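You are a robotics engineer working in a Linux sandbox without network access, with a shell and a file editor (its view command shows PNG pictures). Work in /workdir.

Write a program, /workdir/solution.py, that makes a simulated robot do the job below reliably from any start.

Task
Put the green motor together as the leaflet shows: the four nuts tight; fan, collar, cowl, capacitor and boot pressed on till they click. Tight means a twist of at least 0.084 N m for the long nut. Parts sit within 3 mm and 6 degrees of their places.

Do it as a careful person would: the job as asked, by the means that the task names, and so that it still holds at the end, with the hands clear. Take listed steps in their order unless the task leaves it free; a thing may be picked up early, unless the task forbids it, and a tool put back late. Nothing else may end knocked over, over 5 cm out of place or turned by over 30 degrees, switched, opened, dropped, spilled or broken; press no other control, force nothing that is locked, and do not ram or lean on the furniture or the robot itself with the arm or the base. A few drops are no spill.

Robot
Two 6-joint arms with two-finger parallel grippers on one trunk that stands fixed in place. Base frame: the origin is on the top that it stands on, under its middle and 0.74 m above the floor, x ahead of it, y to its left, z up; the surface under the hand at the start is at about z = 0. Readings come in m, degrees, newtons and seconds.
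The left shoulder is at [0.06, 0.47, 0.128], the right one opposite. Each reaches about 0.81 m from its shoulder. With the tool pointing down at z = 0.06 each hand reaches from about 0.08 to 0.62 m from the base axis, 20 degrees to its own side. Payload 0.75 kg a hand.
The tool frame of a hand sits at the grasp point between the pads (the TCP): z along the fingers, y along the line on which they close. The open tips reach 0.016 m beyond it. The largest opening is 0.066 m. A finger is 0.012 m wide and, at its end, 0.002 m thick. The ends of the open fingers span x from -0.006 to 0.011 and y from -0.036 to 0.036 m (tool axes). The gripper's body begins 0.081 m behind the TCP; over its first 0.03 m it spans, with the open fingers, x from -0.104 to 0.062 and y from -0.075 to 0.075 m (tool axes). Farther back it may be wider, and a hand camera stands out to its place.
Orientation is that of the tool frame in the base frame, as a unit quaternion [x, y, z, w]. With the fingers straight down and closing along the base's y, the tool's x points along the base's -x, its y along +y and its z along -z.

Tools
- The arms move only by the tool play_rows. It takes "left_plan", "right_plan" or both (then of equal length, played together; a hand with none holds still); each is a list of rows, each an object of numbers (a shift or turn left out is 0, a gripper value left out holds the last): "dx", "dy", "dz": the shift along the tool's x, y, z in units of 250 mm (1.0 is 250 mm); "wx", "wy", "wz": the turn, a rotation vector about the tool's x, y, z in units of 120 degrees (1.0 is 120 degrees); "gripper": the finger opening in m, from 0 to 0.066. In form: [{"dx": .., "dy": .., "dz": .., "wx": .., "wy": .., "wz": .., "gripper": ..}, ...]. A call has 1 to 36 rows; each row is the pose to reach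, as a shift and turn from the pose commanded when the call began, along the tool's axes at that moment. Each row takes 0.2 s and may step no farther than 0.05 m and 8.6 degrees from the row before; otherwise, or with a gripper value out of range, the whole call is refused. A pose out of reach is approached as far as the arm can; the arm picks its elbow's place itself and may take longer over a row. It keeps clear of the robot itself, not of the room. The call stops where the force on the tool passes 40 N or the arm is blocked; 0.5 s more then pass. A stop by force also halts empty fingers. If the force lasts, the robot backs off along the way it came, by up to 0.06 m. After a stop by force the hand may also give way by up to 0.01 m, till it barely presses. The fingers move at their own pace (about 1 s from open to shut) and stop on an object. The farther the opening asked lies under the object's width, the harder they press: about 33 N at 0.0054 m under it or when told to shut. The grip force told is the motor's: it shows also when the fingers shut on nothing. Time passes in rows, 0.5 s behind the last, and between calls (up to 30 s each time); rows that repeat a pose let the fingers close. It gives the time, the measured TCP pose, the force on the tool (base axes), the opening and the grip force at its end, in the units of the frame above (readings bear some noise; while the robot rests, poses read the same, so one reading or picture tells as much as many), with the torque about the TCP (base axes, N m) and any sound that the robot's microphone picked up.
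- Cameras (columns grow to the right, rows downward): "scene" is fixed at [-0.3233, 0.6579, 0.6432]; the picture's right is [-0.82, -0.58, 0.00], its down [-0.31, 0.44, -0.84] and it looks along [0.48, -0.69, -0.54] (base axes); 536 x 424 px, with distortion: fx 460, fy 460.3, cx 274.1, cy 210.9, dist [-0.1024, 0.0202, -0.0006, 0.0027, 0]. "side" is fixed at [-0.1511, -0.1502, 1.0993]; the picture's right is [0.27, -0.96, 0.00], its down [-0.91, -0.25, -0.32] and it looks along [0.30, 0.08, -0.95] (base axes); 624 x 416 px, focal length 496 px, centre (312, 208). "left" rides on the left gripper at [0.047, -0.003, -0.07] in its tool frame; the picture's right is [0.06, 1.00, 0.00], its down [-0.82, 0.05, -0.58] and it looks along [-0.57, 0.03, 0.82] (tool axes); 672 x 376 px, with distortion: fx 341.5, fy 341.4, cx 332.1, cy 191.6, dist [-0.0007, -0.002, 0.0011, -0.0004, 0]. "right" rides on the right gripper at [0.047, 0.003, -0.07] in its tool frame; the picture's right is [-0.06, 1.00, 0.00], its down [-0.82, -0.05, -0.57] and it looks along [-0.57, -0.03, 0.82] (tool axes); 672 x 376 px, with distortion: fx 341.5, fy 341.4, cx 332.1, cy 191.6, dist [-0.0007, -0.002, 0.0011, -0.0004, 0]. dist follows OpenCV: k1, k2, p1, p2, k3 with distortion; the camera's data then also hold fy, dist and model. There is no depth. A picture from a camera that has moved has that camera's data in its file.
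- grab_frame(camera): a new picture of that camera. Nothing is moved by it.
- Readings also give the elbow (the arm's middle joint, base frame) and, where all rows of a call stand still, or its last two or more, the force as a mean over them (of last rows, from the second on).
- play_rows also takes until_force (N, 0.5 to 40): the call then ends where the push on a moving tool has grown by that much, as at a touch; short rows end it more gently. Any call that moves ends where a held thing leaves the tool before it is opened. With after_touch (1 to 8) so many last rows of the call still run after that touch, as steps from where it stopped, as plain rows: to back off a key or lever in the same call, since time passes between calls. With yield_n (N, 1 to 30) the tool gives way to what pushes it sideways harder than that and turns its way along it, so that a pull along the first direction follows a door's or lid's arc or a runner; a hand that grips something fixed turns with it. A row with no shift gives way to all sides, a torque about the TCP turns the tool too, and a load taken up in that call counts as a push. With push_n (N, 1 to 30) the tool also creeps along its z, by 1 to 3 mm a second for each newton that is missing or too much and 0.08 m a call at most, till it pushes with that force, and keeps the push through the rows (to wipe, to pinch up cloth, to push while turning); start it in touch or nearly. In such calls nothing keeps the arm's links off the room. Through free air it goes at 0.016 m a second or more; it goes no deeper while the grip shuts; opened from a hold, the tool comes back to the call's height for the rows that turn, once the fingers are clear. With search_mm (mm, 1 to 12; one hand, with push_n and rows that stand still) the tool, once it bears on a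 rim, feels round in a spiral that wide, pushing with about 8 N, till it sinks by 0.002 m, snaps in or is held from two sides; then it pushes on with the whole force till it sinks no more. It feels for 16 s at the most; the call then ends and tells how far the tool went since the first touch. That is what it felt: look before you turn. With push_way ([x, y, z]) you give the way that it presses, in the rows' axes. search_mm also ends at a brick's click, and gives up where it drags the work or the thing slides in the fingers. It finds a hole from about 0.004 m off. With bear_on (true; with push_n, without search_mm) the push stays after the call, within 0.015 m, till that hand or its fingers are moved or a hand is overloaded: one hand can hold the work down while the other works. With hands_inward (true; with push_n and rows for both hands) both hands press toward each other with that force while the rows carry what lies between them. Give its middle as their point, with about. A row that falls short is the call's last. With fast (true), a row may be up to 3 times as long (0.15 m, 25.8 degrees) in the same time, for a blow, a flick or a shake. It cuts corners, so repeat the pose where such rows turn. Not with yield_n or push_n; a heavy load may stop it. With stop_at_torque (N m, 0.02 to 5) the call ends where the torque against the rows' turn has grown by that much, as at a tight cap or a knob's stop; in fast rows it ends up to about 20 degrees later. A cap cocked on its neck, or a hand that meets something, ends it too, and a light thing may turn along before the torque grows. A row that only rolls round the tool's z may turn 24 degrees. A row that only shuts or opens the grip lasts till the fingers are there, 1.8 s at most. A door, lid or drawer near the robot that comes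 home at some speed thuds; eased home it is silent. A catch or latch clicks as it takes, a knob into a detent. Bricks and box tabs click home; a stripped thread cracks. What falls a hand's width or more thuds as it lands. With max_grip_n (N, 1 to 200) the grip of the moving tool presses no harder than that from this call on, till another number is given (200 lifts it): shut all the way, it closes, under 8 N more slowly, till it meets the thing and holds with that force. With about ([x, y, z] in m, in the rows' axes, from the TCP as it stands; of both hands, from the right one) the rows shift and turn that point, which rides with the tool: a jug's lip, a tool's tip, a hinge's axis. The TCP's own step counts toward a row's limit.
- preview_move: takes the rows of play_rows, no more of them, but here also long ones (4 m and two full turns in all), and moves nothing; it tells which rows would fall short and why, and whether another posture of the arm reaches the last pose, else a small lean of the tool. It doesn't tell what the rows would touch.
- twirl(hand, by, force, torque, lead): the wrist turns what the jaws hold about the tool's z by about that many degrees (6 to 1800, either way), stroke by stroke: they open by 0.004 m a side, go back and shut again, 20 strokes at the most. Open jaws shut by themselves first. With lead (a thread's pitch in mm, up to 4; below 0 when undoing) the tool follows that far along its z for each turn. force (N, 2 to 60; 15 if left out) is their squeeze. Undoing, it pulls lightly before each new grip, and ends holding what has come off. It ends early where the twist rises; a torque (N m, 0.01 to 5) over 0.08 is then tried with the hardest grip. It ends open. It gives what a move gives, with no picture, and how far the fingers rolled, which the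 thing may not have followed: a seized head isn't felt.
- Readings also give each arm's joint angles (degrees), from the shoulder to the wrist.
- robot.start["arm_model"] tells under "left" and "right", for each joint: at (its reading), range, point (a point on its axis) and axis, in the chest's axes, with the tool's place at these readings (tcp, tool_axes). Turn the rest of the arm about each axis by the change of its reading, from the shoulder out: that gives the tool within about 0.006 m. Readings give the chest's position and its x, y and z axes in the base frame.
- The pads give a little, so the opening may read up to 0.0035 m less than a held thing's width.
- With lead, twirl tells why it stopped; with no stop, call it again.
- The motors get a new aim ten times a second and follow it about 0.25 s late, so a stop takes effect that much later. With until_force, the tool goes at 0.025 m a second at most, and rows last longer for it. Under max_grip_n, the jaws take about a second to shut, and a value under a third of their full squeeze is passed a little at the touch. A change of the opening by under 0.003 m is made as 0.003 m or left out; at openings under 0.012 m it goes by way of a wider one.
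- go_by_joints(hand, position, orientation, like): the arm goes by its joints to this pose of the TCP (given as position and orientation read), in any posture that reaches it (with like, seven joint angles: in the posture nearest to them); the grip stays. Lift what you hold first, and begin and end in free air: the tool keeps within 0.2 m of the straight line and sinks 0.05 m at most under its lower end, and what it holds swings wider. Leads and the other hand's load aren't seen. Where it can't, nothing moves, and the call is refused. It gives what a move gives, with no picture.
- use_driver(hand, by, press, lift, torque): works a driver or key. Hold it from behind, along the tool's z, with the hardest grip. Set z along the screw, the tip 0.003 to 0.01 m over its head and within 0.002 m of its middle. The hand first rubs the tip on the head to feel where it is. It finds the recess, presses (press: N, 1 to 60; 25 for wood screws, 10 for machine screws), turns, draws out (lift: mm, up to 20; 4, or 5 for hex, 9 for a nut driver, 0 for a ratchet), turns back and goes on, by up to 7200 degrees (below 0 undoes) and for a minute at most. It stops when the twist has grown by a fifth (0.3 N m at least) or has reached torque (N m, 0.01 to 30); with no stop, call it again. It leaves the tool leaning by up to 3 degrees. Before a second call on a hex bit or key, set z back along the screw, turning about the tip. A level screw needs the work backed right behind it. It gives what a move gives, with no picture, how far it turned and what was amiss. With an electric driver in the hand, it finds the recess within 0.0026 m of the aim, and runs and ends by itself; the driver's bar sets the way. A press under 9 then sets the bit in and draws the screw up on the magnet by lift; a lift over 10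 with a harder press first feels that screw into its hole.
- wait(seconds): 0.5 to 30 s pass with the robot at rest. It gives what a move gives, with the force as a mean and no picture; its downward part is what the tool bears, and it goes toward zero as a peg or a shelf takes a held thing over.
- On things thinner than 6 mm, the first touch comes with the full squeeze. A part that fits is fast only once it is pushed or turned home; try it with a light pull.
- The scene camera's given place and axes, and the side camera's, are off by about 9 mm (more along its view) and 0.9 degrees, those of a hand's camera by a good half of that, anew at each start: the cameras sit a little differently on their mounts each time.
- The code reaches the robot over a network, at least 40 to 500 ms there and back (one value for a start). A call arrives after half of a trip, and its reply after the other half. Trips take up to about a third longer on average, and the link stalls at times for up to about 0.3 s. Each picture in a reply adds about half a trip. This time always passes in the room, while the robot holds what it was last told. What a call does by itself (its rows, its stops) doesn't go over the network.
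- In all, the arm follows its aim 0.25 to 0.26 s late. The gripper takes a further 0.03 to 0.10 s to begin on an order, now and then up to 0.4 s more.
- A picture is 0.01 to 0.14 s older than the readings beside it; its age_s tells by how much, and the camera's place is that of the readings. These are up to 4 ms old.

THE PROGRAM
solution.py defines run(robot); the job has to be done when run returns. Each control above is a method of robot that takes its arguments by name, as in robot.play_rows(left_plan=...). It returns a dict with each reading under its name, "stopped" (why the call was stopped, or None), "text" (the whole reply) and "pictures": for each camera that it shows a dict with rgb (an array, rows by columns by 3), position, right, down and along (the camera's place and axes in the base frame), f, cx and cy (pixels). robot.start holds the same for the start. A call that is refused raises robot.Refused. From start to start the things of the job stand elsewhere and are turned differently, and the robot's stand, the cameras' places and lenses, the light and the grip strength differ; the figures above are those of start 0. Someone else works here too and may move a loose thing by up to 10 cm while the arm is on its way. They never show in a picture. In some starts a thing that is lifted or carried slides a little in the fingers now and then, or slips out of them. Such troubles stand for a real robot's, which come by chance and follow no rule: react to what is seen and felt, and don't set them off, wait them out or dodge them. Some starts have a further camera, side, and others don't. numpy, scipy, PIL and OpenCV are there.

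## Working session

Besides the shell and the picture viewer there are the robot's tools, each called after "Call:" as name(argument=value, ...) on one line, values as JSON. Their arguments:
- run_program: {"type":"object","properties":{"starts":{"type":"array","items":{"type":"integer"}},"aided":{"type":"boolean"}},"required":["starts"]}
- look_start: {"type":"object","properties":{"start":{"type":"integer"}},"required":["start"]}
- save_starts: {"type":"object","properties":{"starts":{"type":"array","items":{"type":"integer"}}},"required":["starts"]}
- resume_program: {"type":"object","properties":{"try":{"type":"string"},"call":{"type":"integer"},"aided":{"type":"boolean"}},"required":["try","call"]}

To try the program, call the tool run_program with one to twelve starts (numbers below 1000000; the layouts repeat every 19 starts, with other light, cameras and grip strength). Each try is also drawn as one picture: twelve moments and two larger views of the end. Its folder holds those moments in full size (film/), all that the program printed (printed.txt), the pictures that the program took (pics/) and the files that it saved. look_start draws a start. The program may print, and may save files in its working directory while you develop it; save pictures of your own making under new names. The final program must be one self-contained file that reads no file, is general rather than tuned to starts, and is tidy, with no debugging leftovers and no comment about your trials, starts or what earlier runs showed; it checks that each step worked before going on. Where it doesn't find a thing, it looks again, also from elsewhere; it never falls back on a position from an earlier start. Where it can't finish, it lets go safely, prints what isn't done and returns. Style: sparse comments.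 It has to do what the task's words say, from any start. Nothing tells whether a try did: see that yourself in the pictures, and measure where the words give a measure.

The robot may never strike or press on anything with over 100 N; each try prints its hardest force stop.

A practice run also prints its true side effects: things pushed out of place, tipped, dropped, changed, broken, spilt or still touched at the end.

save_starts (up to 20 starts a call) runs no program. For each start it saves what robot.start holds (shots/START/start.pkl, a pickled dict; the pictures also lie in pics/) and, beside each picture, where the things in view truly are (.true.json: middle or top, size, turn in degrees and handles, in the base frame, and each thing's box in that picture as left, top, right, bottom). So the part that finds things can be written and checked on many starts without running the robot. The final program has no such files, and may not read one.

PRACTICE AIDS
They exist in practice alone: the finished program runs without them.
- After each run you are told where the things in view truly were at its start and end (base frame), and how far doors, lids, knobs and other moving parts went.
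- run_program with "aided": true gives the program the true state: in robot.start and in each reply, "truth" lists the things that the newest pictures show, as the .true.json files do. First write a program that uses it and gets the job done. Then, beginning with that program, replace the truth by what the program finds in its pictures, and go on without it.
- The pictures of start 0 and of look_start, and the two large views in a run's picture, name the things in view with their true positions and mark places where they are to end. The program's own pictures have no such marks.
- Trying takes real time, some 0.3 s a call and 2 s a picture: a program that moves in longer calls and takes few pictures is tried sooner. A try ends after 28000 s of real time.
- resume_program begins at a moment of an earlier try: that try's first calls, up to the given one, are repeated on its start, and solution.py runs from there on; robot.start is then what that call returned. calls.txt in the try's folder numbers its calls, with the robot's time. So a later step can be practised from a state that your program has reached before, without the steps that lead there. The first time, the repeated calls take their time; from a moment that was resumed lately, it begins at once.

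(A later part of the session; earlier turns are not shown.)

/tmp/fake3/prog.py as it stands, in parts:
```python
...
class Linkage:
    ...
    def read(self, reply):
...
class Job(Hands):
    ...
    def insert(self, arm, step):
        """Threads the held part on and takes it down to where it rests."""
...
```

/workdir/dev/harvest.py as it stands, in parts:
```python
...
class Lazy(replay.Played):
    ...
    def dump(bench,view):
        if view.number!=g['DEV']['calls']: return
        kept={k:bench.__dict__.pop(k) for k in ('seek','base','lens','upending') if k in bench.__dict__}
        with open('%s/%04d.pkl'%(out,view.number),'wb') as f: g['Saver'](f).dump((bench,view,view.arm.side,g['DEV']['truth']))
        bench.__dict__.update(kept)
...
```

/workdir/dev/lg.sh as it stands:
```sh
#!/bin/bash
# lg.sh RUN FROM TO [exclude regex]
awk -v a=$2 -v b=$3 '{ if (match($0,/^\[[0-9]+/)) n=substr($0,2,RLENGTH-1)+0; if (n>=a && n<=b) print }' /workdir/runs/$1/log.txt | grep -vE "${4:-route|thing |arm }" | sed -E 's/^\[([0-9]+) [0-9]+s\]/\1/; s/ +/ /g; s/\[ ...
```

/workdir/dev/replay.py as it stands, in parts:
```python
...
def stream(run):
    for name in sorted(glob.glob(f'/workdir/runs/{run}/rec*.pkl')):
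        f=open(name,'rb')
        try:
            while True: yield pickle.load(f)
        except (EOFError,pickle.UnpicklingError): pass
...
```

```bash
cd /workdir; cat dev/mont.py | head -30; python dev/mont.py v/a.png 2 0.6 0 runs/024_start50/o/463.jpg runs/024_start50/o/466.jpg runs/024_start50/o/469.jpg runs/024_start50/o/471.jpg; bash dev/lg.sh 024_start50 458 466 "feel|swing"; bash dev/lg.sh 024_start47 450 520 "swing|route"
```

```text
import sys,cv2,numpy as np,os
# mont.py out cols scale rot files...
out,cols,sc,rot=sys.argv[1],int(sys.argv[2]),float(sys.argv[3]),int(sys.argv[4])
ims=[]
for f in sys.argv[5:]:
    im=cv2.imread(f)
    if rot: im=im[::-1,::-1]
    im=cv2.resize(im,None,fx=sc,fy=sc,interpolation=cv2.INTER_CUBIC if sc>1 else cv2.INTER_AREA)
    cv2.putText(im,os.path.basename(f)[:-4],(4,14),0,0.5,(0,255,255),1); ims.append(im)
h=max(i.shape[0] for i in ims); w=max(i.shape[1] for i in ims)
ims=[cv2.copyMakeBorder(i,0,h-i.shape[0],0,w-i.shape[1],0) for i in ims]
while len(ims)%cols: ims.append(np.zeros_like(ims[0]))
cv2.imwrite(out,np.vstack([np.hstack(ims[i:i+cols]) for i in range(0,len(ims),cols)]))
458 view 458 right ousing 0.67/0.3/0.0 | acitor 0.87/1.0/1.0 | t seal 0.80/1.0/1.0 | cup 0.81/0.9/0.0 | spacer 0.80/0.9/1.0
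459 settle 0 [-0.05 -0.03 1.05 0.58 0.01 0.]
460 settle 1 [-1.61 0.77 -0.57 0.44 0.83 0.23]
461 settle 2 [0.57 -1.51 0.27 -0.17 0.27 0.18]
462 settle 3 [1.04 -0.54 0.47 0. 0.06 0.48]
463 view 463 right ousing 0.64/0.4/0.0 | acitor 0.82/1.0/1.0 | t seal 0.82/1.0/1.0 | cup 0.62/0.5/0.0 | spacer 0.76/0.8/1.0
463 settle 0 [0.91 -0.6 0.49 0. 0.13 0.47]
464 pinch 18.95 19.2 0.1
464 closed dust seal 19.2 0.1 [8.09 0.51 19.79]
466 view 466 right acitor 0.89/0.4/1.0 | cup 0.65/1.0/0.0 | spacer 0.83/0.8/1.0
466 TROUBLE the dust seal cannot be brought to its place 
453 plan dust seal right 9.4 [-27.93 -74.16 0.03] tilt 40.03 [112.94 9.58 134.07 -86.15 21.54 112.4]
455 view 455 right t seal 0.82/1.0/1.0 | spacer 0.80/1.0/1.0 s9
457 view 457 right t seal 0.78/1.0/1.0 | spacer 0.78/0.6/1.0
458 settle 0 [1.02 1.07 1.04 0.02 -0.08 -0.35]
459 settle 1 [0.32 -0.09 -0.11 -0.4 -0.06 -0.06]
460 view 460 right t seal 0.83/1.0/0.9 s8
460 settle 0 [-0.37 -0.35 -0.39 -0.46 -0.01 0.06]
461 pinch 18.95 19.2 0.0
461 closed dust seal 19.2 0.0 [10.42 0.38 19.19]
463 feel dust seal 0.5 0.04 0.15 [-0.47 0.27 -0.03 0.33 -0.05 -0.02]
463 feel dust seal 1.2 0.67 0.29 [-0.97 -2.12 11.78 -14.5 4.8 -2.3]
463 feel dust seal 3.5 0.36 1.0 [-0.06 -1.08 14.89 -12.84 2.93 -0.61]
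463 feel dust seal 2 0.65 1.0 [0.26 -0.85 23.97 -7.39 2.52 -1.26]
463 feel dust seal 1 0.68 0.31 [-1.07 -2.12 11.79 -14.51 4.85 -2.37]
463 view 463 right 
463 TROUBLE the dust seal cannot be brought to its place 
466 feel dust seal 0.5 0.37 1.0 [-0.91 0.63 0.87 0.07 0.6 -0.4]
466 feel dust seal 1.2 0.6 0.84 [-1.41 -0.08 -6.03 -4.76 -4.39 3.04]
466 feel dust seal 3.5 0.61 0.91 [0.72 7.16 -7.2 -8.46 1.12 -0.31]
466 feel dust seal 2 0.72 0.99 [-2.34 -3.47 -6.87 -5.13 -4.04 2.7]
466 view 466 right 
467 set down 12 [-15. -165.] 48.06 [118.58 31.25 101.8 -23.71 90.79 160.74]
469 feel dust seal 0.5 0.57 0.75 [0.08 0.06 2.48 1.15 0.49 -0.27]
469 feel dust seal 1.2 0.52 0.76 [-0.02 -0.22 2.51 1.5 0.71 -0.58]
469 feel dust seal 3.5 0.61 0.83 [-1.83 -5.48 2.36 1.69 0.38 -0.6]
469 feel dust seal 2 0.64 0.8 [0.19 0.18 2.55 1.63 0.31 -0.24]
469 feel dust seal 1 0.54 0.78 [0.04 -0.12 2.52 1.49 0.54 -0.34]
469 view 469 right fan 0.68/1.0/0.9 | cowl 0.89/0.6/0.0 | boot 0.93/1.0/1.0 | cup 0.53/0.8/0.0 X0 | spacer 0.79/1.0/1.0 | collar 0.75/0.9/1.0
474 wide dust seal 0.01 0.01 0.03 [0.42 1.16 -0.19 -0.24 -0.04 0.03]
474 view 474 right ousing 0.58/0.3/0.0 | fan 0.75/0.5/1.0 | cowl 0.78/1.0/0.5 | boot 0.93/1.0/1.0 | cup 0.68/0.4/0.0 | t seal 0.01/1.0/0.0 X0 | spacer 0.81/1.0/1.0 | collar 0.81/1.0/0.8
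474 ===== dust seal cpu 116 real 2575
474 seek ['dust seal'] right [11.2 -203.18 215.] 4043.23
477 found dust seal Kind [-28.5 -75.58 0.] -0.13 0.82 0.95
477 view 477 right ousing 0.79/0.2/0.0 s8 | boot 0.82/1.0/1.0 | t seal 0.04/1.0/0.0 | collar 0.70/1.0/1.0 | spacer 0.79/1.0/0.6 s17
479 view 479 right ousing 0.87/0.2/0.0 | fan 0.85/0.8/1.0 | cup 0.81/0.4/0.0 | t seal 0.85/1.0/1.0 s15 | spacer 0.71/1.0/1.0
481 view 481 right cup 0.69/0.5/0.0 | spacer 0.82/1.0/0.9 | t seal 0.88/1.0/0.9
481 dismissed dust seal [-27.96 -74.72 4.03]
481 seek ['dust seal'] right [10.48 -203.49 215.] 4317.24
483 found dust seal Kind [-28.56 -75.65 0.] -0.11 0.79 0.94
483 view 483 right ousing 0.79/0.2/0.0 | boot 0.80/1.0/1.0 | collar 0.72/1.0/1.0 | spacer 0.77/1.0/0.6 s14
485 view 485 right ousing 0.86/0.2/0.0 | fan 0.85/0.8/1.0 | cup 0.78/0.3/0.0 | t seal 0.85/1.0/1.0 | spacer 0.73/1.0/1.0
487 view 487 right ousing 0.87/0.3/0.0 | boot 0.94/1.0/1.0 | cup 0.75/1.0/0.0 | t seal 0.80/1.0/1.0 | collar 0.81/0.7/1.0 | spacer 0.73/1.0/1.0
505 plan dust seal right 9.2 [-28.28 -74.86 0.04] tilt 40.02 [112.74 9.32 134.26 -86.43 21.2 112.34]
507 view 507 right t seal 0.78/1.0/1.0 | spacer 0.76/1.0/1.0
509 wide dust seal 0.12 0.16 0.37 [6.37 8.63 3.07 -0.96 0.51 0.15]
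509 view 509 right t seal 0.12/1.0/0.4 X0 | spacer 0.81/0.6/1.0
509 TROUBLE the dust seal was not where it had been 
512 wide dust seal 0.03 0.1 0.34 [11.67 7.84 0.53 -1.5 0.48 0.2]
512 view 512 right t seal 0.03/1.0/0.5 X0 | spacer 0.76/0.3/1.0
512 ===== dust seal cpu 143 real 2717
512 seek ['dust seal'] right [-1.01 -139.54 215.] 3187.45
514 found dust seal Kind [-79.8 -94.52 0.] -0.17 0.89 0.97
514 view 514 right ousing 0.61/0.2/0.0 | shield 0.77/0.1/0.0 s14 | boot 0.88/0.8/1.0 | t seal 0.05/1.0/0.0 | spacer 0.86/1.0/1.0
516 view 516 right t seal 0.86/1.0/0.9
518 view 518 right boot 0.92/0.3/0.0 s9 | t seal 0.81/1.0/1.0 | collar 0.77/1.0/1.0
```

View /workdir/v/a.png

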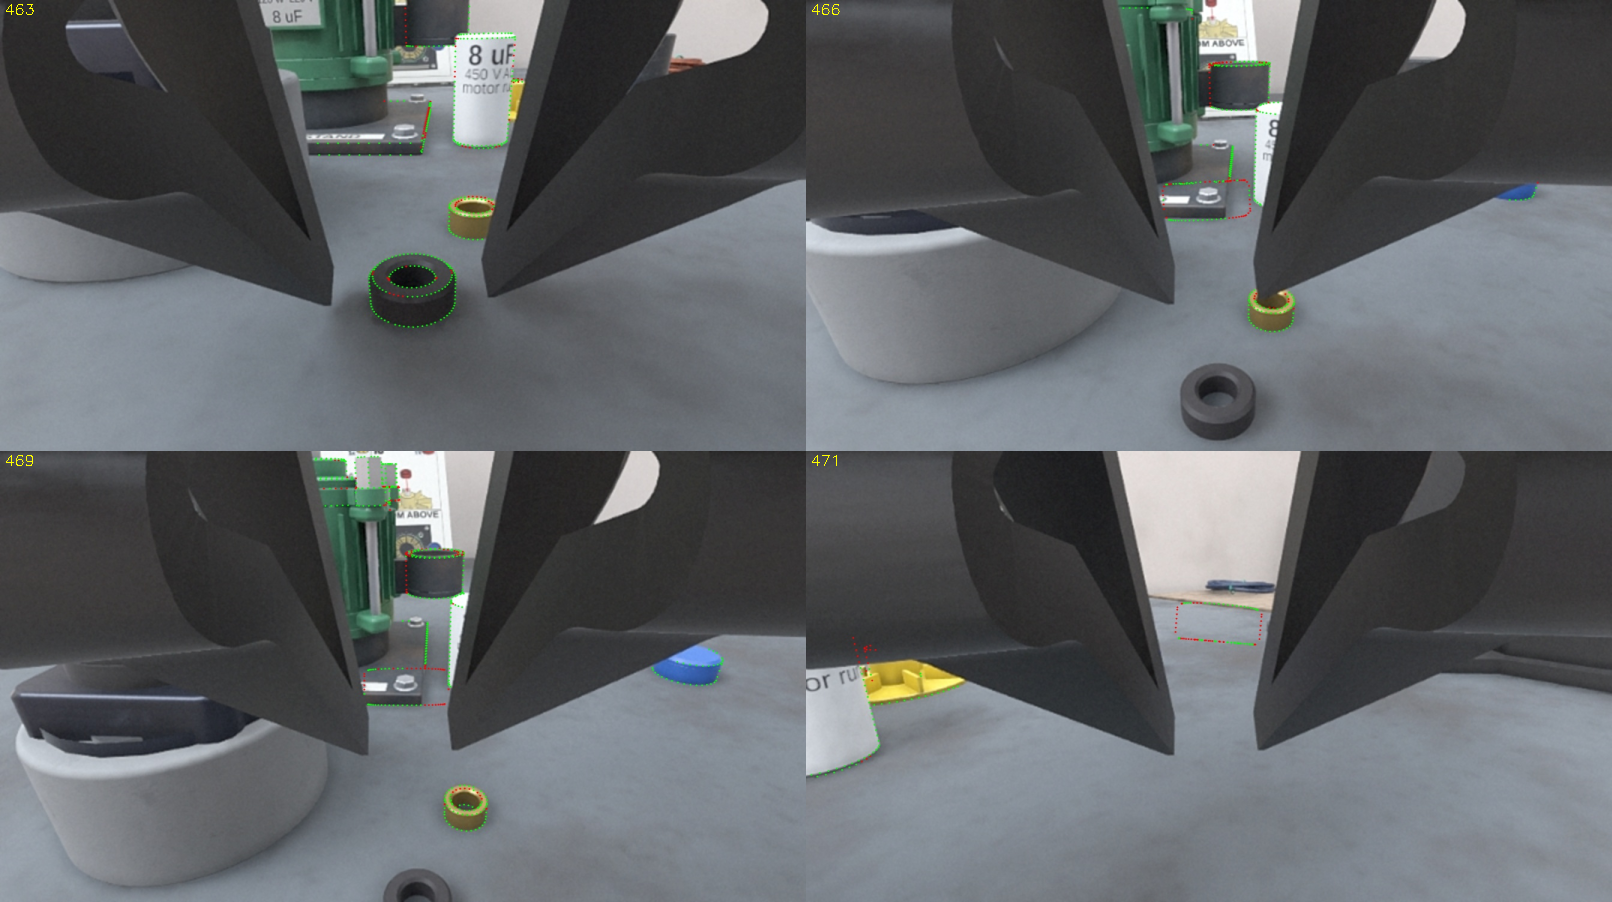

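```bash
cd /workdir; for r in runs/02[0-4]_start*; do [ -f $r/log.txt ] || continue; awk -v r=$(basename $r) '/plan dust seal/{match($0,/tilt [-0-9.]+/); t=substr($0,RSTART,RLENGTH); p=""} /\] pinch/{p=p" ("$4" "$5" "$6")"} /closed dust seal/{g=$0; sub(/.*\[/,"[",g); want=1} /feel dust seal 0.5/&&want{print r, t, p, g, "feel", $7, $8; want=0} /TROUBLE.*dust seal/{print "     ", $0}' $r/log.txt; done | sed -E 's/ +/ /g' | cut -c1-200
```

```text
021_start13 tilt 0.01 (18.95 19.0 1.3) (19.2 19.4 1.1) [ 3.95 0.91 18.14] feel 0.74 1.0
021_start13 tilt 0.01 (18.95 18.1 3.9) (19.83 19.9 0.0) (19.44 19.9 0.1) (19.05 19.4 1.1) [ 3.8 -0.56 17.58] feel 0.74 1.0
021_start15 tilt 0.04 (18.95 19.1 1.0) (19.13 19.4 1.7) [ 3.82 -0.15 18.53] feel 0.81 1.0
021_start15 tilt 0.01 (18.95 19.0 0.0) (19.2 19.4 1.1) [ 3.56 -0.26 18.8 ] feel 0.35 1.0
 [216 338s] TROUBLE the dust seal has slipped out of the fingers 
021_start16 tilt 10.01 (18.95 19.0 0.0) (19.2 19.7 0.5) (18.95 19.0 1.1) (19.2 19.2 1.2) [ 3.26 0.14 18.52] feel 0.81 0.94
021_start16 tilt 0.0 (18.95 18.0 4.7) (19.9 19.9 0.2) (19.51 19.2 1.4) [ 3.63 0.09 17.67] feel 0.78 1.0
021_start17 tilt 0.02 (18.95 19.0 1.9) (19.2 19.4 1.1) [ 3.45 0.45 17.93] feel 0.77 1.0
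 [270 397s] TROUBLE the dust seal was not where it had been 
021_start17 tilt 0.01 (18.95 19.0 0.1) (19.2 19.6 0.9) [ 3.48 -0.66 17.74] feel 0.81 1.0
 [255 393s] TROUBLE the dust seal has slipped out of the fingers 
021_start18 tilt 10.01 (18.95 18.7 0.7) (19.41 19.2 0.6) [ 3.75 -0.36 18.79] feel 0.75 0.96
021_start18 tilt 19.99 (18.95 19.2 0.1) [ 4.94 0.34 20.59] feel 0.12 0.88
021_start19 tilt 29.93 (18.95 19.0 0.7) (19.2 19.4 0.9) [ 5.26 0.61 20.86] feel 0.8 1.0
021_start19 tilt 0.02 (18.95 19.2 0.8) [ 3.11 0.94 17.79] feel 0.7 1.0
 [204 339s] TROUBLE the dust seal has slipped out of the fingers 
 [231 367s] TROUBLE the fingers missed the dust seal 
021_start20 tilt 0.04 (18.95 18.1 4.1) (19.83 19.9 0.0) (19.44 19.5 0.8) [ 2.99 0.27 18.01] feel 0.76 1.0
021_start20 tilt 0.0 (18.95 19.0 1.6) (19.2 19.2 0.1) [ 4.24 0.75 18.05] feel 0.78 1.0
 [198 288s] TROUBLE the dust seal was not where it had been 
021_start21 tilt 0.0 (18.95 18.8 1.3) (19.34 19.1 1.4) (19.51 19.5 0.6) [ 2.73 0.46 18.62] feel 0.79 1.0
021_start21 tilt 0.01 (18.95 18.8 2.0) (19.34 19.1 1.8) (19.51 19.8 0.6) (19.2 19.1 0.0) (19.37 19.5 1.0) [ 4.2 0.79 18.29] feel 0.77 1.0
021_start22 tilt 0.01 (18.95 19.0 1.9) (19.2 19.2 1.0) [ 3.06 0.2 18.06] feel 0.74 1.0
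021_start22 tilt 0.02 (18.95 17.7 3.6) (20.11 19.8 0.1) (19.79 19.8 0.1) (19.48 19.8 0.1) (19.16 19.2 0.9) [ 3.04 -0.09 18.48] feel 0.75 1.0
021_start23 tilt 9.9 (18.95 19.0 2.1) (19.2 19.2 1.2) [ 3.25 0.92 18.49] feel 0.78 1.0
 [308 411s] TROUBLE the dust seal is out of reach 
022_start26 tilt 0.14 (18.95 18.0 4.4) (19.9 20.0 0.0) (19.44 19.4 1.2) [ 2.02 0.2 17.59] feel 0.8 1.0
022_start27 tilt 0.14 (18.95 18.0 4.1) (19.9 20.0 1.0) (19.44 19.4 1.5) [ 1.76 0.81 16.69] feel 0.68 1.0
022_start28 tilt 40.01 (18.95 18.7 0.2) (19.41 19.8 0.1) (19.09 19.0 1.5) (19.34 19.2 0.8) [ 9.89 -0.15 20.14] feel 0.79 0.72
022_start29 tilt 9.87 (18.95 17.6 3.1) (20.18 19.8 0.5) (19.86 20.0 0.4) (19.41 19.3 1.3) [ 4.39 0.74 19.26] feel 0.75 0.98
022_start30 tilt 9.98 (18.95 19.2 1.8) [ 3.47 -0.89 19.31] feel 0.57 1.0
022_start31 tilt 9.96 (18.95 19.3 0.8) [ 2.94 -0.82 18.75] feel 0.72 1.0
022_start32 tilt 0.03 (18.95 18.0 4.1) (19.9 19.9 0.0) (19.51 19.9 0.0) (19.12 19.3 1.7) [ 1.35 -0.58 17.56] feel 0.75 0.94
022_start33 tilt 29.95 (18.95 17.8 4.1) (20.04 19.9 0.3) (19.65 19.9 0.0) (19.27 19.2 1.2) [ 8.41 0.55 20.24] feel 0.78 0.91
022_start34 tilt 0.0 (18.95 17.9 4.4) (19.97 20.0 0.0) (19.51 20.0 0.1) (19.06 19.1 1.2) (19.23 19.3 1.7) [ 0.26 0.62 16.08] feel 0.78 0.99
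022_start35 tilt 0.03 (18.95 19.0 0.2) (19.2 19.2 1.1) [ 4.01 -0.54 18.94] feel 0.72 1.0
022_start36 tilt 0.03 (18.95 18.0 4.3) (19.9 20.1 0.3) (19.37 19.2 0.9) [ 2.14 -0.37 17.53] feel 0.72 1.0
022_start37 tilt 0.02 (18.95 19.8 3.8) (18.95 17.9 3.7) (19.97 20.0 0.1) (19.51 20.0 0.2) (19.06 19.2 0.4) [ 2.5 1.92 22.66] feel 0.76 1.0
 [520 951s] TROUBLE the dust seal has slipped out of the fingers 
024_start45 tilt 0.06 (18.95 17.7 3.4) (20.11 19.8 0.1) (19.79 19.8 0.0) (19.48 19.8 0.1) (19.16 19.2 1.1) [ 2.33 0.91 17.24] feel 0.79 0.99
024_start46 tilt 0.05 (18.95 18.0 3.7) (19.9 19.8 0.3) (19.58 19.8 0.3) (19.27 19.1 1.1) (19.44 19.4 0.8) [ 3.35 -0.96 18.33] feel 0.78 1.0
024_start47 tilt 40.03 (18.95 19.2 0.0) [10.42 0.38 19.19] feel 0.04 0.15
 [463 926s] TROUBLE the dust seal cannot be brought to its place 
 [509 1002s] TROUBLE the dust seal was not where it had been 
024_start47 tilt 10.0 (18.95 18.8 1.0) (19.34 19.2 1.5) [ 2.24 -1.44 17.76] feel 0.56 1.0
024_start48 tilt 9.97 (18.95 19.2 0.7) [ 4.7 -0.02 19.69] feel 0.78 1.0
024_start49 tilt 9.98 (18.95 18.9 0.4) (19.27 19.2 0.9) [ 2.26 0.15 19.06] feel 0.67 1.0
024_start50 tilt 29.95 (18.95 19.2 0.1) [ 8.09 0.51 19.79] feel 0.07 0.05
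 [466 930s] TROUBLE the dust seal cannot be brought to its place 
024_start51 tilt 0.02 (18.95 19.0 0.7) (19.2 19.4 0.6) [ 4.62 0.47 19.38] feel 0.77 1.0
024_start52 tilt 29.93 (18.95 18.9 0.6) (19.27 19.5 1.3) [ 8.25 -0.23 19.7 ] feel 0.75 1.0
024_start53 tilt 0.02 (18.95 19.2 0.9) [ 2.87 0.09 17.15] feel 0.71 1.0
 [1644 1561s] TROUBLE the dust seal has slipped out of the fingers 
024_start54 tilt 9.95 (18.95 19.2 0.0) [ 5.84 -0.04 19.19] feel 0.73 0.96
024_start55 tilt 0.07 (18.95 19.0 1.2) (19.2 19.4 0.5) [ 4.4 0.71 19.54] feel 0.8 1.0
```

```bash
cd /workdir; bash dev/lg.sh 024_start44 50 290 "route|thing |arm |feel|swing|settle" 240 | grep -v "^[0-9]* reply" | head -50; python - <<'E'
import re
L=open('/workdir/runs/024_start44/log.txt').read().splitlines()
for l in L:
    if 'stopped left' in l: print(l[:600]); break
E
```

```text
50 gate 66.0 foot 57.33 off [-0.08 1.08 -0.01] [-0.7 2.9 -5.7]
51 view 51 left ousing 0.86/0.2/0.9 | cowl 0.78/0.8/1.0 | t seal 0.79/1.0/1.0
51 truth cleaned rotor [190, -20, 139] z [0.056, 0.222] yaw -110.0 tilt 2 
52 near 19.31 [1.5 -4.1 -5.3]
53 seat 14.79 [-0.1 4.7 1.4]
57 view 57 left ousing 0.86/0.4/1.0 | rotor 0.64/0.5/1.0 | cowl 0.85/1.0/1.0 | acitor 0.91/0.6/1.0 | fan 0.86/0.8/1.0 | cup 0.66/0.5/0.0 | t seal 0.83/1.0/1.0 | collar 0.54/0.7/0.9 X0
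57 along rotor 0.65 18.39 0.64 13.54
57 checked rotor 0.64 1.0 [0. 0. -0.46 0. 0. -19.94]
57 truth cleaned rotor [190, -20, 97] z [0.014, 0.179] yaw -111.0 tilt 0 
57 ===== slinger cpu 57 real 531
58 plan slinger left 11.87 [78.13 29.43 0.13] tilt 40.01 [78.96 14.66 125.61 79.12 19.36 -102.52]
60 view 60 left acitor 0.80/0.3/1.0 | linger 0.96/1.0/1.0 | t seal 0.78/1.0/0.7
62 view 62 left linger 0.96/1.0/1.0 | acitor 0.75/0.3/1.0 | t seal 0.80/1.0/0.7
64 TROUBLE the left hand was stopped on its way 
67 view 67 left linger 0.96/1.0/1.0 | t seal 0.75/1.0/0.1
67 ===== slinger cpu 61 real 565
274 TROUBLE the slinger is out of reach 
277 view 277 left linger 0.94/1.0/1.0 | t seal 0.77/1.0/0.1
277 ===== slinger cpu 79 real 775
[63 156s] stopped left None ["row 4 (row 4: the arm would meet the robot's body; short by 0.006 m and 0.0 degrees)"]
```

```bash
cd /workdir; grep -h "plan slinger\|drag\|relay" runs/*_start6/log.txt runs/*_start25/log.txt 2>/dev/null | cut -c1-200; ls -d runs/*_start6 runs/*_start25; grep "thing \|  arm" runs/024_start44/log.txt | cut -c1-220 | head -24; bash dev/lg.sh 024_start44 57 67 "feel|swing|reply" 260; ls runs/024_start44 | head -30; cat dev/at.py | head -20; cat dev/replay.py | head -40
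```

```text
[60 125s] plan slinger left 12.13 [80.88 26.45  0.03] tilt 39.99 [  82.26   12.87  128.51   90.89   10.64 -103.85]
[68 141s] plan slinger left 12.11 [80.86 26.65  0.03] tilt 39.95 [  82.29   12.84  128.54   90.7    10.58 -103.54]
[76 154s] plan slinger left 12.07 [80.83 26.57  0.03] tilt 39.91 [  82.26   12.86  128.48   90.16   10.64 -103.07]
[84 166s] plan slinger left 12.1 [80.88 26.41  0.02] tilt 39.89 [  78.39   14.12  126.37   79.24   19.34 -102.8 ]
[248 494s] relay 7.07 left 30.05 [-105. -120.]
runs/018_start6
runs/020_start25
[32 96s]   thing block loose  [224.12 155.58  -0.02] yaw 0.0 lean 0.0 [1.14 1.14 0.1 ]
[32 96s]   thing rotor loose  [224.45 159.13   8.26] yaw 0.2 lean 1.4 [1.15 1.21 0.27]
[32 96s]   thing end shield loose  [195.65 315.68  -0.02] yaw -5.8 lean 0.0 [1.51 1.06 0.1 ]
[32 96s]   thing cowl loose  [ 233.38 -361.02   -0.01] yaw 0.6 lean 0.0 [2.49 1.19 0.1 ]
[32 96s]   thing fan loose  [ 256.66 -229.41   -0.02] yaw 0.4 lean 0.0 [1.94 1.25 0.1 ]
[32 96s]   thing boot loose  [ 131.34 -301.26   -0.01] yaw 0.5 lean 0.0 [2.23 1.04 0.09]
[32 96s]   thing capacitor loose  [ 117.1  -132.23   -0.04] yaw -0.2 lean 0.1 [1.58 1.02 0.09]
[32 96s]   thing bearing loose  [171.99  95.73  -0.03] yaw 0.3 lean 0.0 [1.1  1.05 0.09]
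[32 96s]   thing slinger loose  [78.75 28.15  0.09] yaw 0.5 lean 0.0 [1.15 1.03 0.09]
[32 96s]   thing dust seal loose  [  18.21 -168.17   -0.01] yaw -0.2 lean 0.0 [1.71 1.14 0.09]
[32 96s]   thing collar loose  [ 180.13 -216.15    0.07] yaw 0.1 lean 0.0 [1.89 1.07 0.09]
[32 96s]   thing spacer loose  [ 127.54 -207.7    -0.  ] yaw 0.0 lean 0.0 [1.85 1.04 0.09]
[32 96s]   thing nut loose  [ 49.72 172.58   0.01] yaw 26.4 lean 0.0 [1.16 1.08 0.09]
[32 96s]   thing nut loose  [33.7  87.26 -0.01] yaw -24.9 lean 0.0 [1.12 1.11 0.1 ]
[32 96s]   thing nut loose  [ 96.37 206.64   0.02] yaw -0.1 lean 0.0 [1.19 1.04 0.09]
[32 96s]   thing nut loose  [ 12.86 173.4   -0.  ] yaw -5.2 lean 0.0 [1.14 1.17 0.1 ]
[32 96s]   thing housing fixed  [184.2  -21.    -0.03] yaw -0.1 lean 0.1 [1.26 1.07 0.09]
[32 96s]   thing cup fixed  [184.08 -94.1    0.55] yaw -0.1 lean 0.1 [1.45 1.06 0.18]
[32 96s]   thing leaflet fixed  [334. -49.   0.] yaw 1.0 lean 0.0 [8.  8.  0.1]
[32 96s]   arm left [-2.09 -0.08 -0.16  6.76  1.91 -1.07 -0.    0.01 -0.   -0.08 -0.04  0.  ] [ 42.2   -0.55 -73.54] [ 1.38  4.1   0.13 -0.07 -0.12  0.  ] [-0.01 -0.03 -0.08 -0.09 -0.09 -0.18] [-0.12 -0.1   0.12  0.09  0
[32 96s]   arm right [-1.53 -0.47 -0.15  5.12  1.3   0.57  0.    0.02  0.    0.09 -0.07 -0.  ] [ 48.5    1.22 -70.18] [-1.37 -4.24  0.11  0.05  0.07 -0.  ] [ 0.1  -0.   -0.04 -0.1   0.02 -0.09] [-0.05  0.15  0.08  0.1   
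57 view 57 left ousing 0.86/0.4/1.0 | rotor 0.64/0.5/1.0 | cowl 0.85/1.0/1.0 | acitor 0.91/0.6/1.0 | fan 0.86/0.8/1.0 | cup 0.66/0.5/0.0 | t seal 0.83/1.0/1.0 | collar 0.54/0.7/0.9 X0
57 along rotor 0.65 18.39 0.64 13.54
57 checked rotor 0.64 1.0 [0. 0. -0.46 0. 0. -19.94]
57 truth cleaned rotor [190, -20, 97] z [0.014, 0.179] yaw -111.0 tilt 0 
57 ===== slinger cpu 57 real 531
58 plan slinger left 11.87 [78.13 29.43 0.13] tilt 40.01 [78.96 14.66 125.61 79.12 19.36 -102.52]
58 route 54.44 (70, 0) (70, 0) 18 [(17.813823699951172), (16.75369644165039)]
60 view 60 left acitor 0.80/0.3/1.0 | linger 0.96/1.0/1.0 | t seal 0.78/1.0/0.7
62 view 62 left linger 0.96/1.0/1.0 | acitor 0.75/0.3/1.0 | t seal 0.80/1.0/0.7
63 stopped left None ["row 4 (row 4: the arm would meet the robot's body; short by 0.006 m and 0.0 degrees)"]
64 TROUBLE the left hand was stopped on its way 
65 stopped left None ["row 1 (row 1: the arm would meet the robot's body; short by 0.006 m and 1.0 degrees)"]
67 view 67 left linger 0.96/1.0/1.0 | t seal 0.75/1.0/0.1
67 ===== slinger cpu 61 real 565
calls.txt
film
film.png
log.txt
o
pics
printed.txt
rec000.pkl
rec001.pkl
solution.py
state_gaterotor_49.pkl
state_rotor_32.pkl
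state_slinger_1183.pkl
state_slinger_1395.pkl
state_slinger_1597.pkl
state_slinger_1792.pkl
state_slinger_277.pkl
state_slinger_490.pkl
state_slinger_57.pkl
state_slinger_67.pkl
state_slinger_703.pkl
state_slinger_964.pkl
"""at.py RUN CALL: replays a run with its own program till that call has returned and it asks for the next; saves /tmp/at_RUN_CALL.pkl"""
import sys,os,pickle
sys.path.insert(0,'/workdir/dev'); import replay
run,stop=sys.argv[1],int(sys.argv[2])
g={'__name__':'solution'}; exec(compile(open(f'/workdir/runs/{run}/solution.py').read(),'prog','exec'),g)
out='/tmp/at_%s'%run; os.makedirs(out,exist_ok=True); g['DEV'].update(dir=out,draw=False); B=[]
g['checkpoint']=lambda b,n: B.append(b)
class Lazy(replay.Played):
    def __init__(s): s.it=replay.stream(run); s.start=next(s.it); s.n=0
    def __getattr__(s,name):
        def call(**kw):
            if s.n==stop:
                with open('/tmp/at_%s_%d.pkl'%(run,stop),'wb') as f: g['Saver'](f).dump(B[-1])
                raise KeyboardInterrupt
            n,k,d=next(s.it); s.n+=1; assert n==name,(n,name,s.n)
            if isinstance(d,tuple): raise s.Refused(*d)
            return d
        return call
g['run'](Lazy())
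"""replay.py RUN [opts]: runs the current sources on a recorded run's replies (commands are ignored)."""
import sys,glob,pickle,os
def stream(run):
    for name in sorted(glob.glob(f'/workdir/runs/{run}/rec*.pkl')):
        f=open(name,'rb')
        try:
            while True: yield pickle.load(f)
        except (EOFError,pickle.UnpicklingError): pass
def records(run): return list(stream(run))
class Played:
    class Refused(Exception): pass
    def __init__(s,run):
        r=records(run); s.start=r[0]; s.left=r[1:]
    def __getattr__(s,name):
        def call(**kw):
            if not s.left: raise KeyboardInterrupt
            n,k,d=s.left.pop(0)
            if n!=name: print('diverged: asked',name,'recorded',n); raise KeyboardInterrupt
            if isinstance(d,tuple): raise s.Refused(*d)
            return d
        return call
def program(opts={},out='/tmp/rp'):
    src=''.join(open(f).read() for f in sorted(glob.glob('/workdir/src/[a-y]_*.py')))+'\n\nOPTS=%r\n'%opts+open('/workdir/src/z_dev.py').read()
    if 'exp' in opts: src+='\n'+open('/workdir/dev/'+opts['exp']).read()
    os.makedirs(out,exist_ok=True); open(out+'/prog.py','w').write(src); g={'__name__':'solution'}
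    exec(compile(src,out+'/prog.py','exec'),g); g['DEV']['dir']=out
    return g
if __name__=='__main__':
    opts=dict(a.split('=',1) for a in sys.argv[2:]); g=program(opts,opts.get('out','/tmp/rp')); g['run'](Played(sys.argv[1]))
```

```bash
cd /workdir; python dev/mont.py v/a.png 2 0.6 0 runs/024_start44/o/057.jpg runs/024_start44/o/060.jpg runs/024_start44/o/062.jpg runs/024_start44/o/067.jpg
```

```text
(no output)
```

View /workdir/runs/024_start44/film.png

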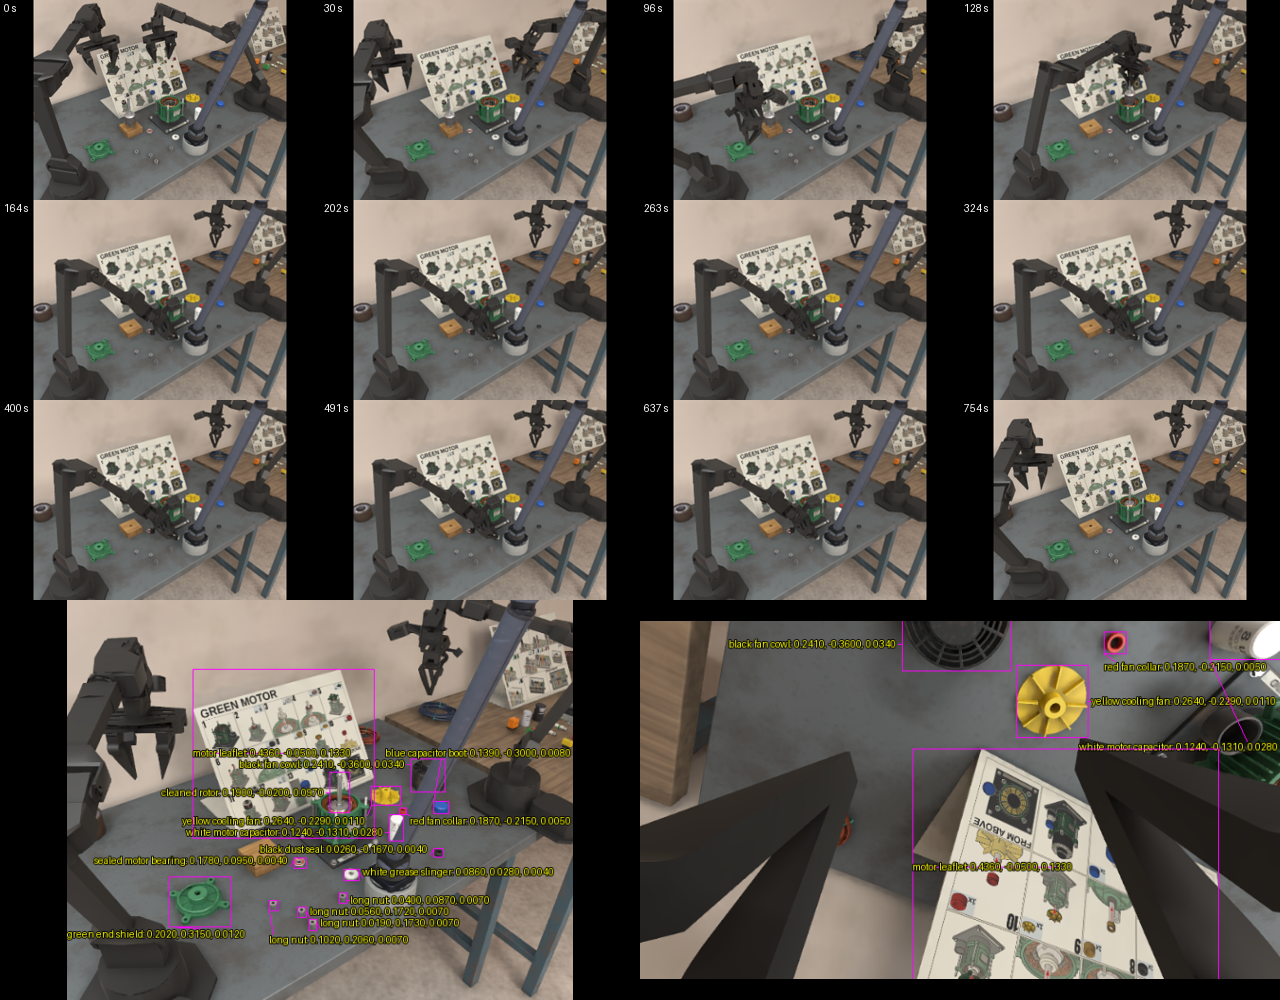

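```bash
cd /workdir; export OMP_NUM_THREADS=1 OPENBLAS_NUM_THREADS=1; cat > /tmp/t1.py <<'E'
import sys; sys.path.insert(0,'/workdir/dev')
import replay, numpy as np
from scipy.spatial.transform import Rotation as R
np.set_printoptions(precision=1,suppress=True,linewidth=200)
it=replay.stream('024_start44'); s=next(it); last=s
for i,(n,k,d) in enumerate(it,1):
    if i>72: break
    if i>=56 and n!='grab_frame':
        rows=k.get('left_plan') or k.get('right_plan')
        print(i,n,list(k)[0],len(rows) if rows else '', np.array([[r[a] for a in ('dx','dy','dz','wx','wy','wz')] for r in rows[-2:]])*np.repeat([250,120],3) if rows else k)
        if n=='preview_move': print('   ',d['text'][:700])
        else: print('    pos',np.array(d['left_position'])*1000,d['left_joint angles'], [d[x] for x in d if 'out of reach' in x])
E
python /tmp/t1.py
```

```text
56 go_by_joints hand  {'hand': 'left', 'position': [0.18987180922447275, -0.03372178297097908, 0.22611051048262237], 'orientation': [0.6432506588824675, 0.7573746499252406, -0.014686273353159663, 0.11133976321551503]}
    pos [189.9 -35.  212.7] [78.1, 27.4, 0.0, 54.7, -6.5, 88.4, -3.0] []
58 preview_move left_plan 2 [[  84.  -103.    13.6   14.5  -29.9   28.6]
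 [ 122.5 -139.6  184.8   16.9  -29.    30.7]]
    every row is in reach
59 play_rows left_plan 23 [[ 139.1 -110.1  135.2   16.   -30.3   30.5]
 [ 131.3 -111.1  136.3   15.9  -30.4   30.5]]
    pos [83.6 58.8 50.2] [78.3, 5.8, 0.0, 129.3, 58.5, 20.8, -88.8] []
61 play_rows left_plan 6 [[-0.8 -0.5 21.3  0.1 -0.   0.2]
 [-0.8 -0.9 25.8  0.2 -0.1  0.2]]
    pos [76.6 43.2 28.8] [79.9, 11.1, 0.0, 127.2, 67.2, 18.5, -96.5] []
63 play_rows left_plan 4 [[-0.5 -1.1 15.   0.2  0.   0.1]
 [-0.6 -1.5 19.9  0.3  0.   0.2]]
    pos [72.7 34.5 18.8] [80.9, 13.8, 0.0, 125.9, 70.9, 17.4, -99.5] ["row 4 (row 4: the arm would meet the robot's body; short by 0.006 m and 0.0 degrees)"]
64 go_by_joints hand  {'hand': 'left', 'position': [0.07357078807589224, 0.029908241904336746, 0.027937012055888714], 'orientation': [0.7977417348062764, 0.5020322531379496, -0.25503284261157166, 0.21570811423534267]}
    pos [72.5 34.2 19.1] [80.9, 13.8, 0.0, 125.9, 71.2, 17.4, -99.9] []
65 play_rows left_plan 5 [[-21.2   5.7 -20.   -0.9  -1.3   0.3]
 [-24.4   6.4 -24.1  -1.   -1.3   0.3]]
    pos [72.7 34.1 20.9] [80.9, 13.5, 0.0, 125.7, 69.6, 17.5, -98.4] ["row 1 (row 1: the arm would meet the robot's body; short by 0.006 m and 1.0 degrees)"]
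66 go_by_joints hand  {'hand': 'left', 'position': [0.07359187557686545, 0.029507200811662856, 0.03007638068570637], 'orientation': [0.7989375511544964, 0.5001153171729198, -0.25437610066929306, 0.21650925682882902]}
    pos [72.6 33.8 21.4] [80.9, 13.5, 0.0, 125.7, 69.8, 17.5, -98.6] []
68 preview_move left_plan 2 [[ -95.9   20.7 -120.3   -1.4    1.1   -1.1]
 [  11.4  -10.4   19.9    1.5    1.3    0.2]]
    left hand would fall short: row 2 (row 2: the arm would meet the robot's body; short by 0.059 m and 1.0 degrees; another posture of the arm reaches the last pose)
69 preview_move left_plan 2 [[ -95.9   20.7 -120.3   -1.4    1.1   -1.1]
 [  11.4  -10.4   19.9    1.5    1.3    0.2]]
    left hand would fall short: row 2 (row 2: the arm would meet the robot's body; short by 0.059 m and 1.0 degrees; another posture of the arm reaches the last pose)
70 preview_move left_plan 2 [[-100.2   19.6 -121.9   -7.8    0.3   -8.5]
 [   8.8  -11.4   19.5   -4.9    1.3   -7.4]]
    left hand would fall short: row 2 (row 2: the arm would meet the robot's body; short by 0.061 m and 1.0 degrees; no clear posture reaches the last pose from here; it does with the tool turned by [8.0, 22.0, -19.0] degrees about the base axes)
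71 preview_move left_plan 2 [[ -95.6   22.7 -122.4   18.    10.9  169.3]
 [   7.6   -6.9   19.4   17.1    6.8  171.3]]
    left hand would fall short: row 1, 2 (row 1: joint 6 at its end (1 is at the shoulder); short by 0.024 m and 26.0 degrees; no clear posture reaches the last pose from here)
72 preview_move left_plan 2 [[ -95.9   20.7 -120.3   -1.4    1.1   -1.1]
 [  11.4  -10.4   19.9    1.5    1.3    0.2]]
    left hand would fall short: row 2 (row 2: the arm would meet the robot's body; short by 0.059 m and 1.0 degrees; another posture of the arm reaches the last pose)
```

```bash
cd /workdir; for r in runs/024_start*; do echo $(basename $r) $(grep "thing housing" $r/log.txt | head -1 | cut -c1-80| sed 's/.*fixed//') $(grep "  arm left" $r/log.txt | head -1 | sed -E 's/.*arm left//; s/ +/ /g' | cut -c1-40) "|" $(grep "  arm right" $r/log.txt | head -1 | sed -E 's/.*arm right//; s/ +/ /g' | cut -c1-40); done; grep -c "" runs/020_start25/log.txt; bash dev/lg.sh 020_start25 58 100 "feel|swing|reply|settle|view|route" 220 | head -24
```

```text
024_start44 [184.2 -21. -0.03] yaw -0.1 lean 0.1 [1.26 1 [-2.09 -0.08 -0.16 6.76 1.91 -1.07 -0. | [-1.53 -0.47 -0.15 5.12 1.3 0.57 0. 0.0
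024_start45 [187.28 -69.05 0.09] yaw 0.1 lean 0.1 [1.42 1 [ 0.74 0.13 -0.12 -2.58 1.09 0.86 0. 0. | [ 0.29 0.07 0.53 -0.71 1.23 4.22 -0. 0.
024_start46 [130.09 -21.36 0.09] yaw -0.3 lean 0.1 [1.19 [-0.3 0.59 -0.44 2.2 1.05 -0.55 0. -0.0 | [-0.03 -0.25 0.65 -1.11 2.09 -2.71 -0.
024_start47 [137.74 -21.63 0.11] yaw -0.7 lean 0.1 [1.41 1 [ 0.97 -0.12 -0.2 -0.58 -2.08 3.95 0. 0 | [-0.05 -0.66 -0.13 -2.39 1.88 -1.11 -0.
024_start48 [183.3 -72.78 0.02] yaw -0.1 lean 0.1 [1.1 [ 0.1 0.68 0.06 0.47 1.11 -0.68 0. -0.0 | [ 0.56 0.21 0.38 -2.02 0.65 -3.7 0. 0.
024_start49 [130.4 -23.78 -0.02] yaw -0.5 lean 0.1 [0.84 0 [ 0.55 0.16 -0.29 0.08 1.87 -2.1 0. -0. | [ 0.99 -0.23 0.63 -4.45 0.57 -2.93 -0.
024_start50 [141.77 -16.65 0.05] yaw 0.8 lean 0.1 [1.43 1. [ 0.49 0.69 0.07 -4.03 1.32 -1.12 -0. - | [ 0.07 0.24 0.36 1.97 -2.71 0.21 -0. 0.
024_start51 [138.63 -19.56 0.08] yaw 0.4 lean 0.1 [1.35 1 [ 0.43 0.69 -0.58 -2.4 0.96 -2.26 0. -0 | [ 1.15 0.33 -0.54 -2.7 -1.43 -0.51 0. 0
024_start52 [139.78 -20.62 0.14] yaw 0.1 lean 0.0 [1.27 0. [ 0.46 1.13 -1.29 -0.8 -1.01 0.24 0. -0 | [-0.31 -0.14 0.04 0.82 -0.13 1.29 -0. -
024_start53 [181.44 -69.33 0.08] yaw -0.7 lean 0.1 [1.42 1 [ 1.36 0.28 -0.58 -2.32 0.07 -0.69 0. 0 | [-0.34 -0.05 0.32 -0.3 2.78 -0.91 0. 0.
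024_start54 [133.95 -19.82 0.21] yaw 0.3 lean 0.1 [1.29 0 [-0.42 0.4 -0.37 -0.04 1.91 3.07 -0. -0 | [ 0.14 -0.36 -0.06 0.26 -0.49 -0.36 -0.
024_start55 [141.63 -20.19 0.12] yaw 0.0 lean 0.1 [1.38 1 [-0.84 0.21 0.27 2.38 -1.23 0.02 0. -0. | [-0.61 -0.72 0.02 2.3 -0.57 0.15 0. 0.0
121
```

```bash
cd /workdir; export OMP_NUM_THREADS=1 OPENBLAS_NUM_THREADS=1; cat > /tmp/t2.py <<'E'
import sys,re,pickle,glob,os; sys.path.insert(0,'/workdir/dev')
import replay, numpy as np
from scipy.spatial.transform import Rotation as R
np.set_printoptions(precision=1,suppress=True,linewidth=200)
def pose(p,q):
    T=np.eye(4); T[:3,3]=1000*np.array(p); T[:3,:3]=R.from_quat(q).as_matrix(); return T
def app(T,r):
    S=np.eye(4); S[:3,3]=[250*r.get(a,0) for a in('dx','dy','dz')]; S[:3,:3]=R.from_rotvec(np.radians([120*r.get(a,0) for a in('wx','wy','wz')])).as_matrix(); return T@S
out=[]
for run in sys.argv[1:]:
    it=replay.stream(run); s=next(it); C={}
    for i,(n,k,d) in enumerate(it,1):
        if isinstance(d,tuple): continue
        if n=='go_by_joints': C[k['hand']]=pose(k['position'],k['orientation'])
        if n in('play_rows','preview_move'):
            side='left' if 'left_plan' in k else 'right'
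            if side not in C: continue
            P=[app(C[side],r) for r in k[side+'_plan']]
            if n=='preview_move': out.append((run,i,side,'preview',C[side],P,d['text']))
            else:
                short=[d[x] for x in d if 'out of reach' in x]
                if short: out.append((run,i,side,'play',C[side],P,short[0]))
                C[side]=P[-1]
                if short or d['stopped']: del C[side]
pickle.dump(out,open('/tmp/prev.pkl','wb')); print(len(out))
for run,i,side,kind,C,P,t in out:
    if run=='024_start44' and i<70: print(i,kind,C[:3,3],[p[:3,3] for p in P],P[-1][:3,2].round(2)*100,P[-1][:3,1].round(2)*100,t[:120])
E
python /tmp/t2.py $(cd runs; ls -d 024_start* 022_start* 020_start*)
```

```text
7510
58 preview [189.9 -33.7 226.1] [array([ 78.9,  27.9, 184.7]), array([63. , 30.7,  6.1])] [-20. -58. -79.] [ 91. -42.   7.] every row is in reach
63 play [76.3 36.5 35.5] [array([74.9, 33.4, 31.6]), array([73.6, 30.5, 27.8]), array([72.2, 27.7, 24. ]), array([70.9, 24.8, 20.2])] [-20. -59. -78.] [ 90. -42.   9.] row 4 (row 4: the arm would meet the robot's body; short by 0.006 m and 0.0 degrees)
65 play [73.6 29.9 27.9] [array([73.9, 25.2, 41.7]), array([74.2, 25.1, 46.9]), array([74.5, 25. , 52.1]), array([74.8, 25. , 57.2]), array([75.1, 24.9, 62.4])] [-18. -62. -76.] [ 91. -40.  10.] row 1 (row 1: the arm would meet the robot's body; short by 0.006 m and 1.0 degrees)
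68 preview [73.6 29.5 30.1] [array([ 79.8,  27.3, 185.2]), array([64.6, 29.6,  6.6])] [-21. -57. -79.] [ 90. -42.   7.] left hand would fall short: row 2 (row 2: the arm would meet the robot's body; short by 0.059 m and 1.0 degrees; another
69 preview [73.6 29.5 30.1] [array([ 79.8,  27.3, 185.2]), array([64.6, 29.6,  6.6])] [-21. -57. -79.] [ 90. -42.   7.] left hand would fall short: row 2 (row 2: the arm would meet the robot's body; short by 0.059 m and 1.0 degrees; another
```

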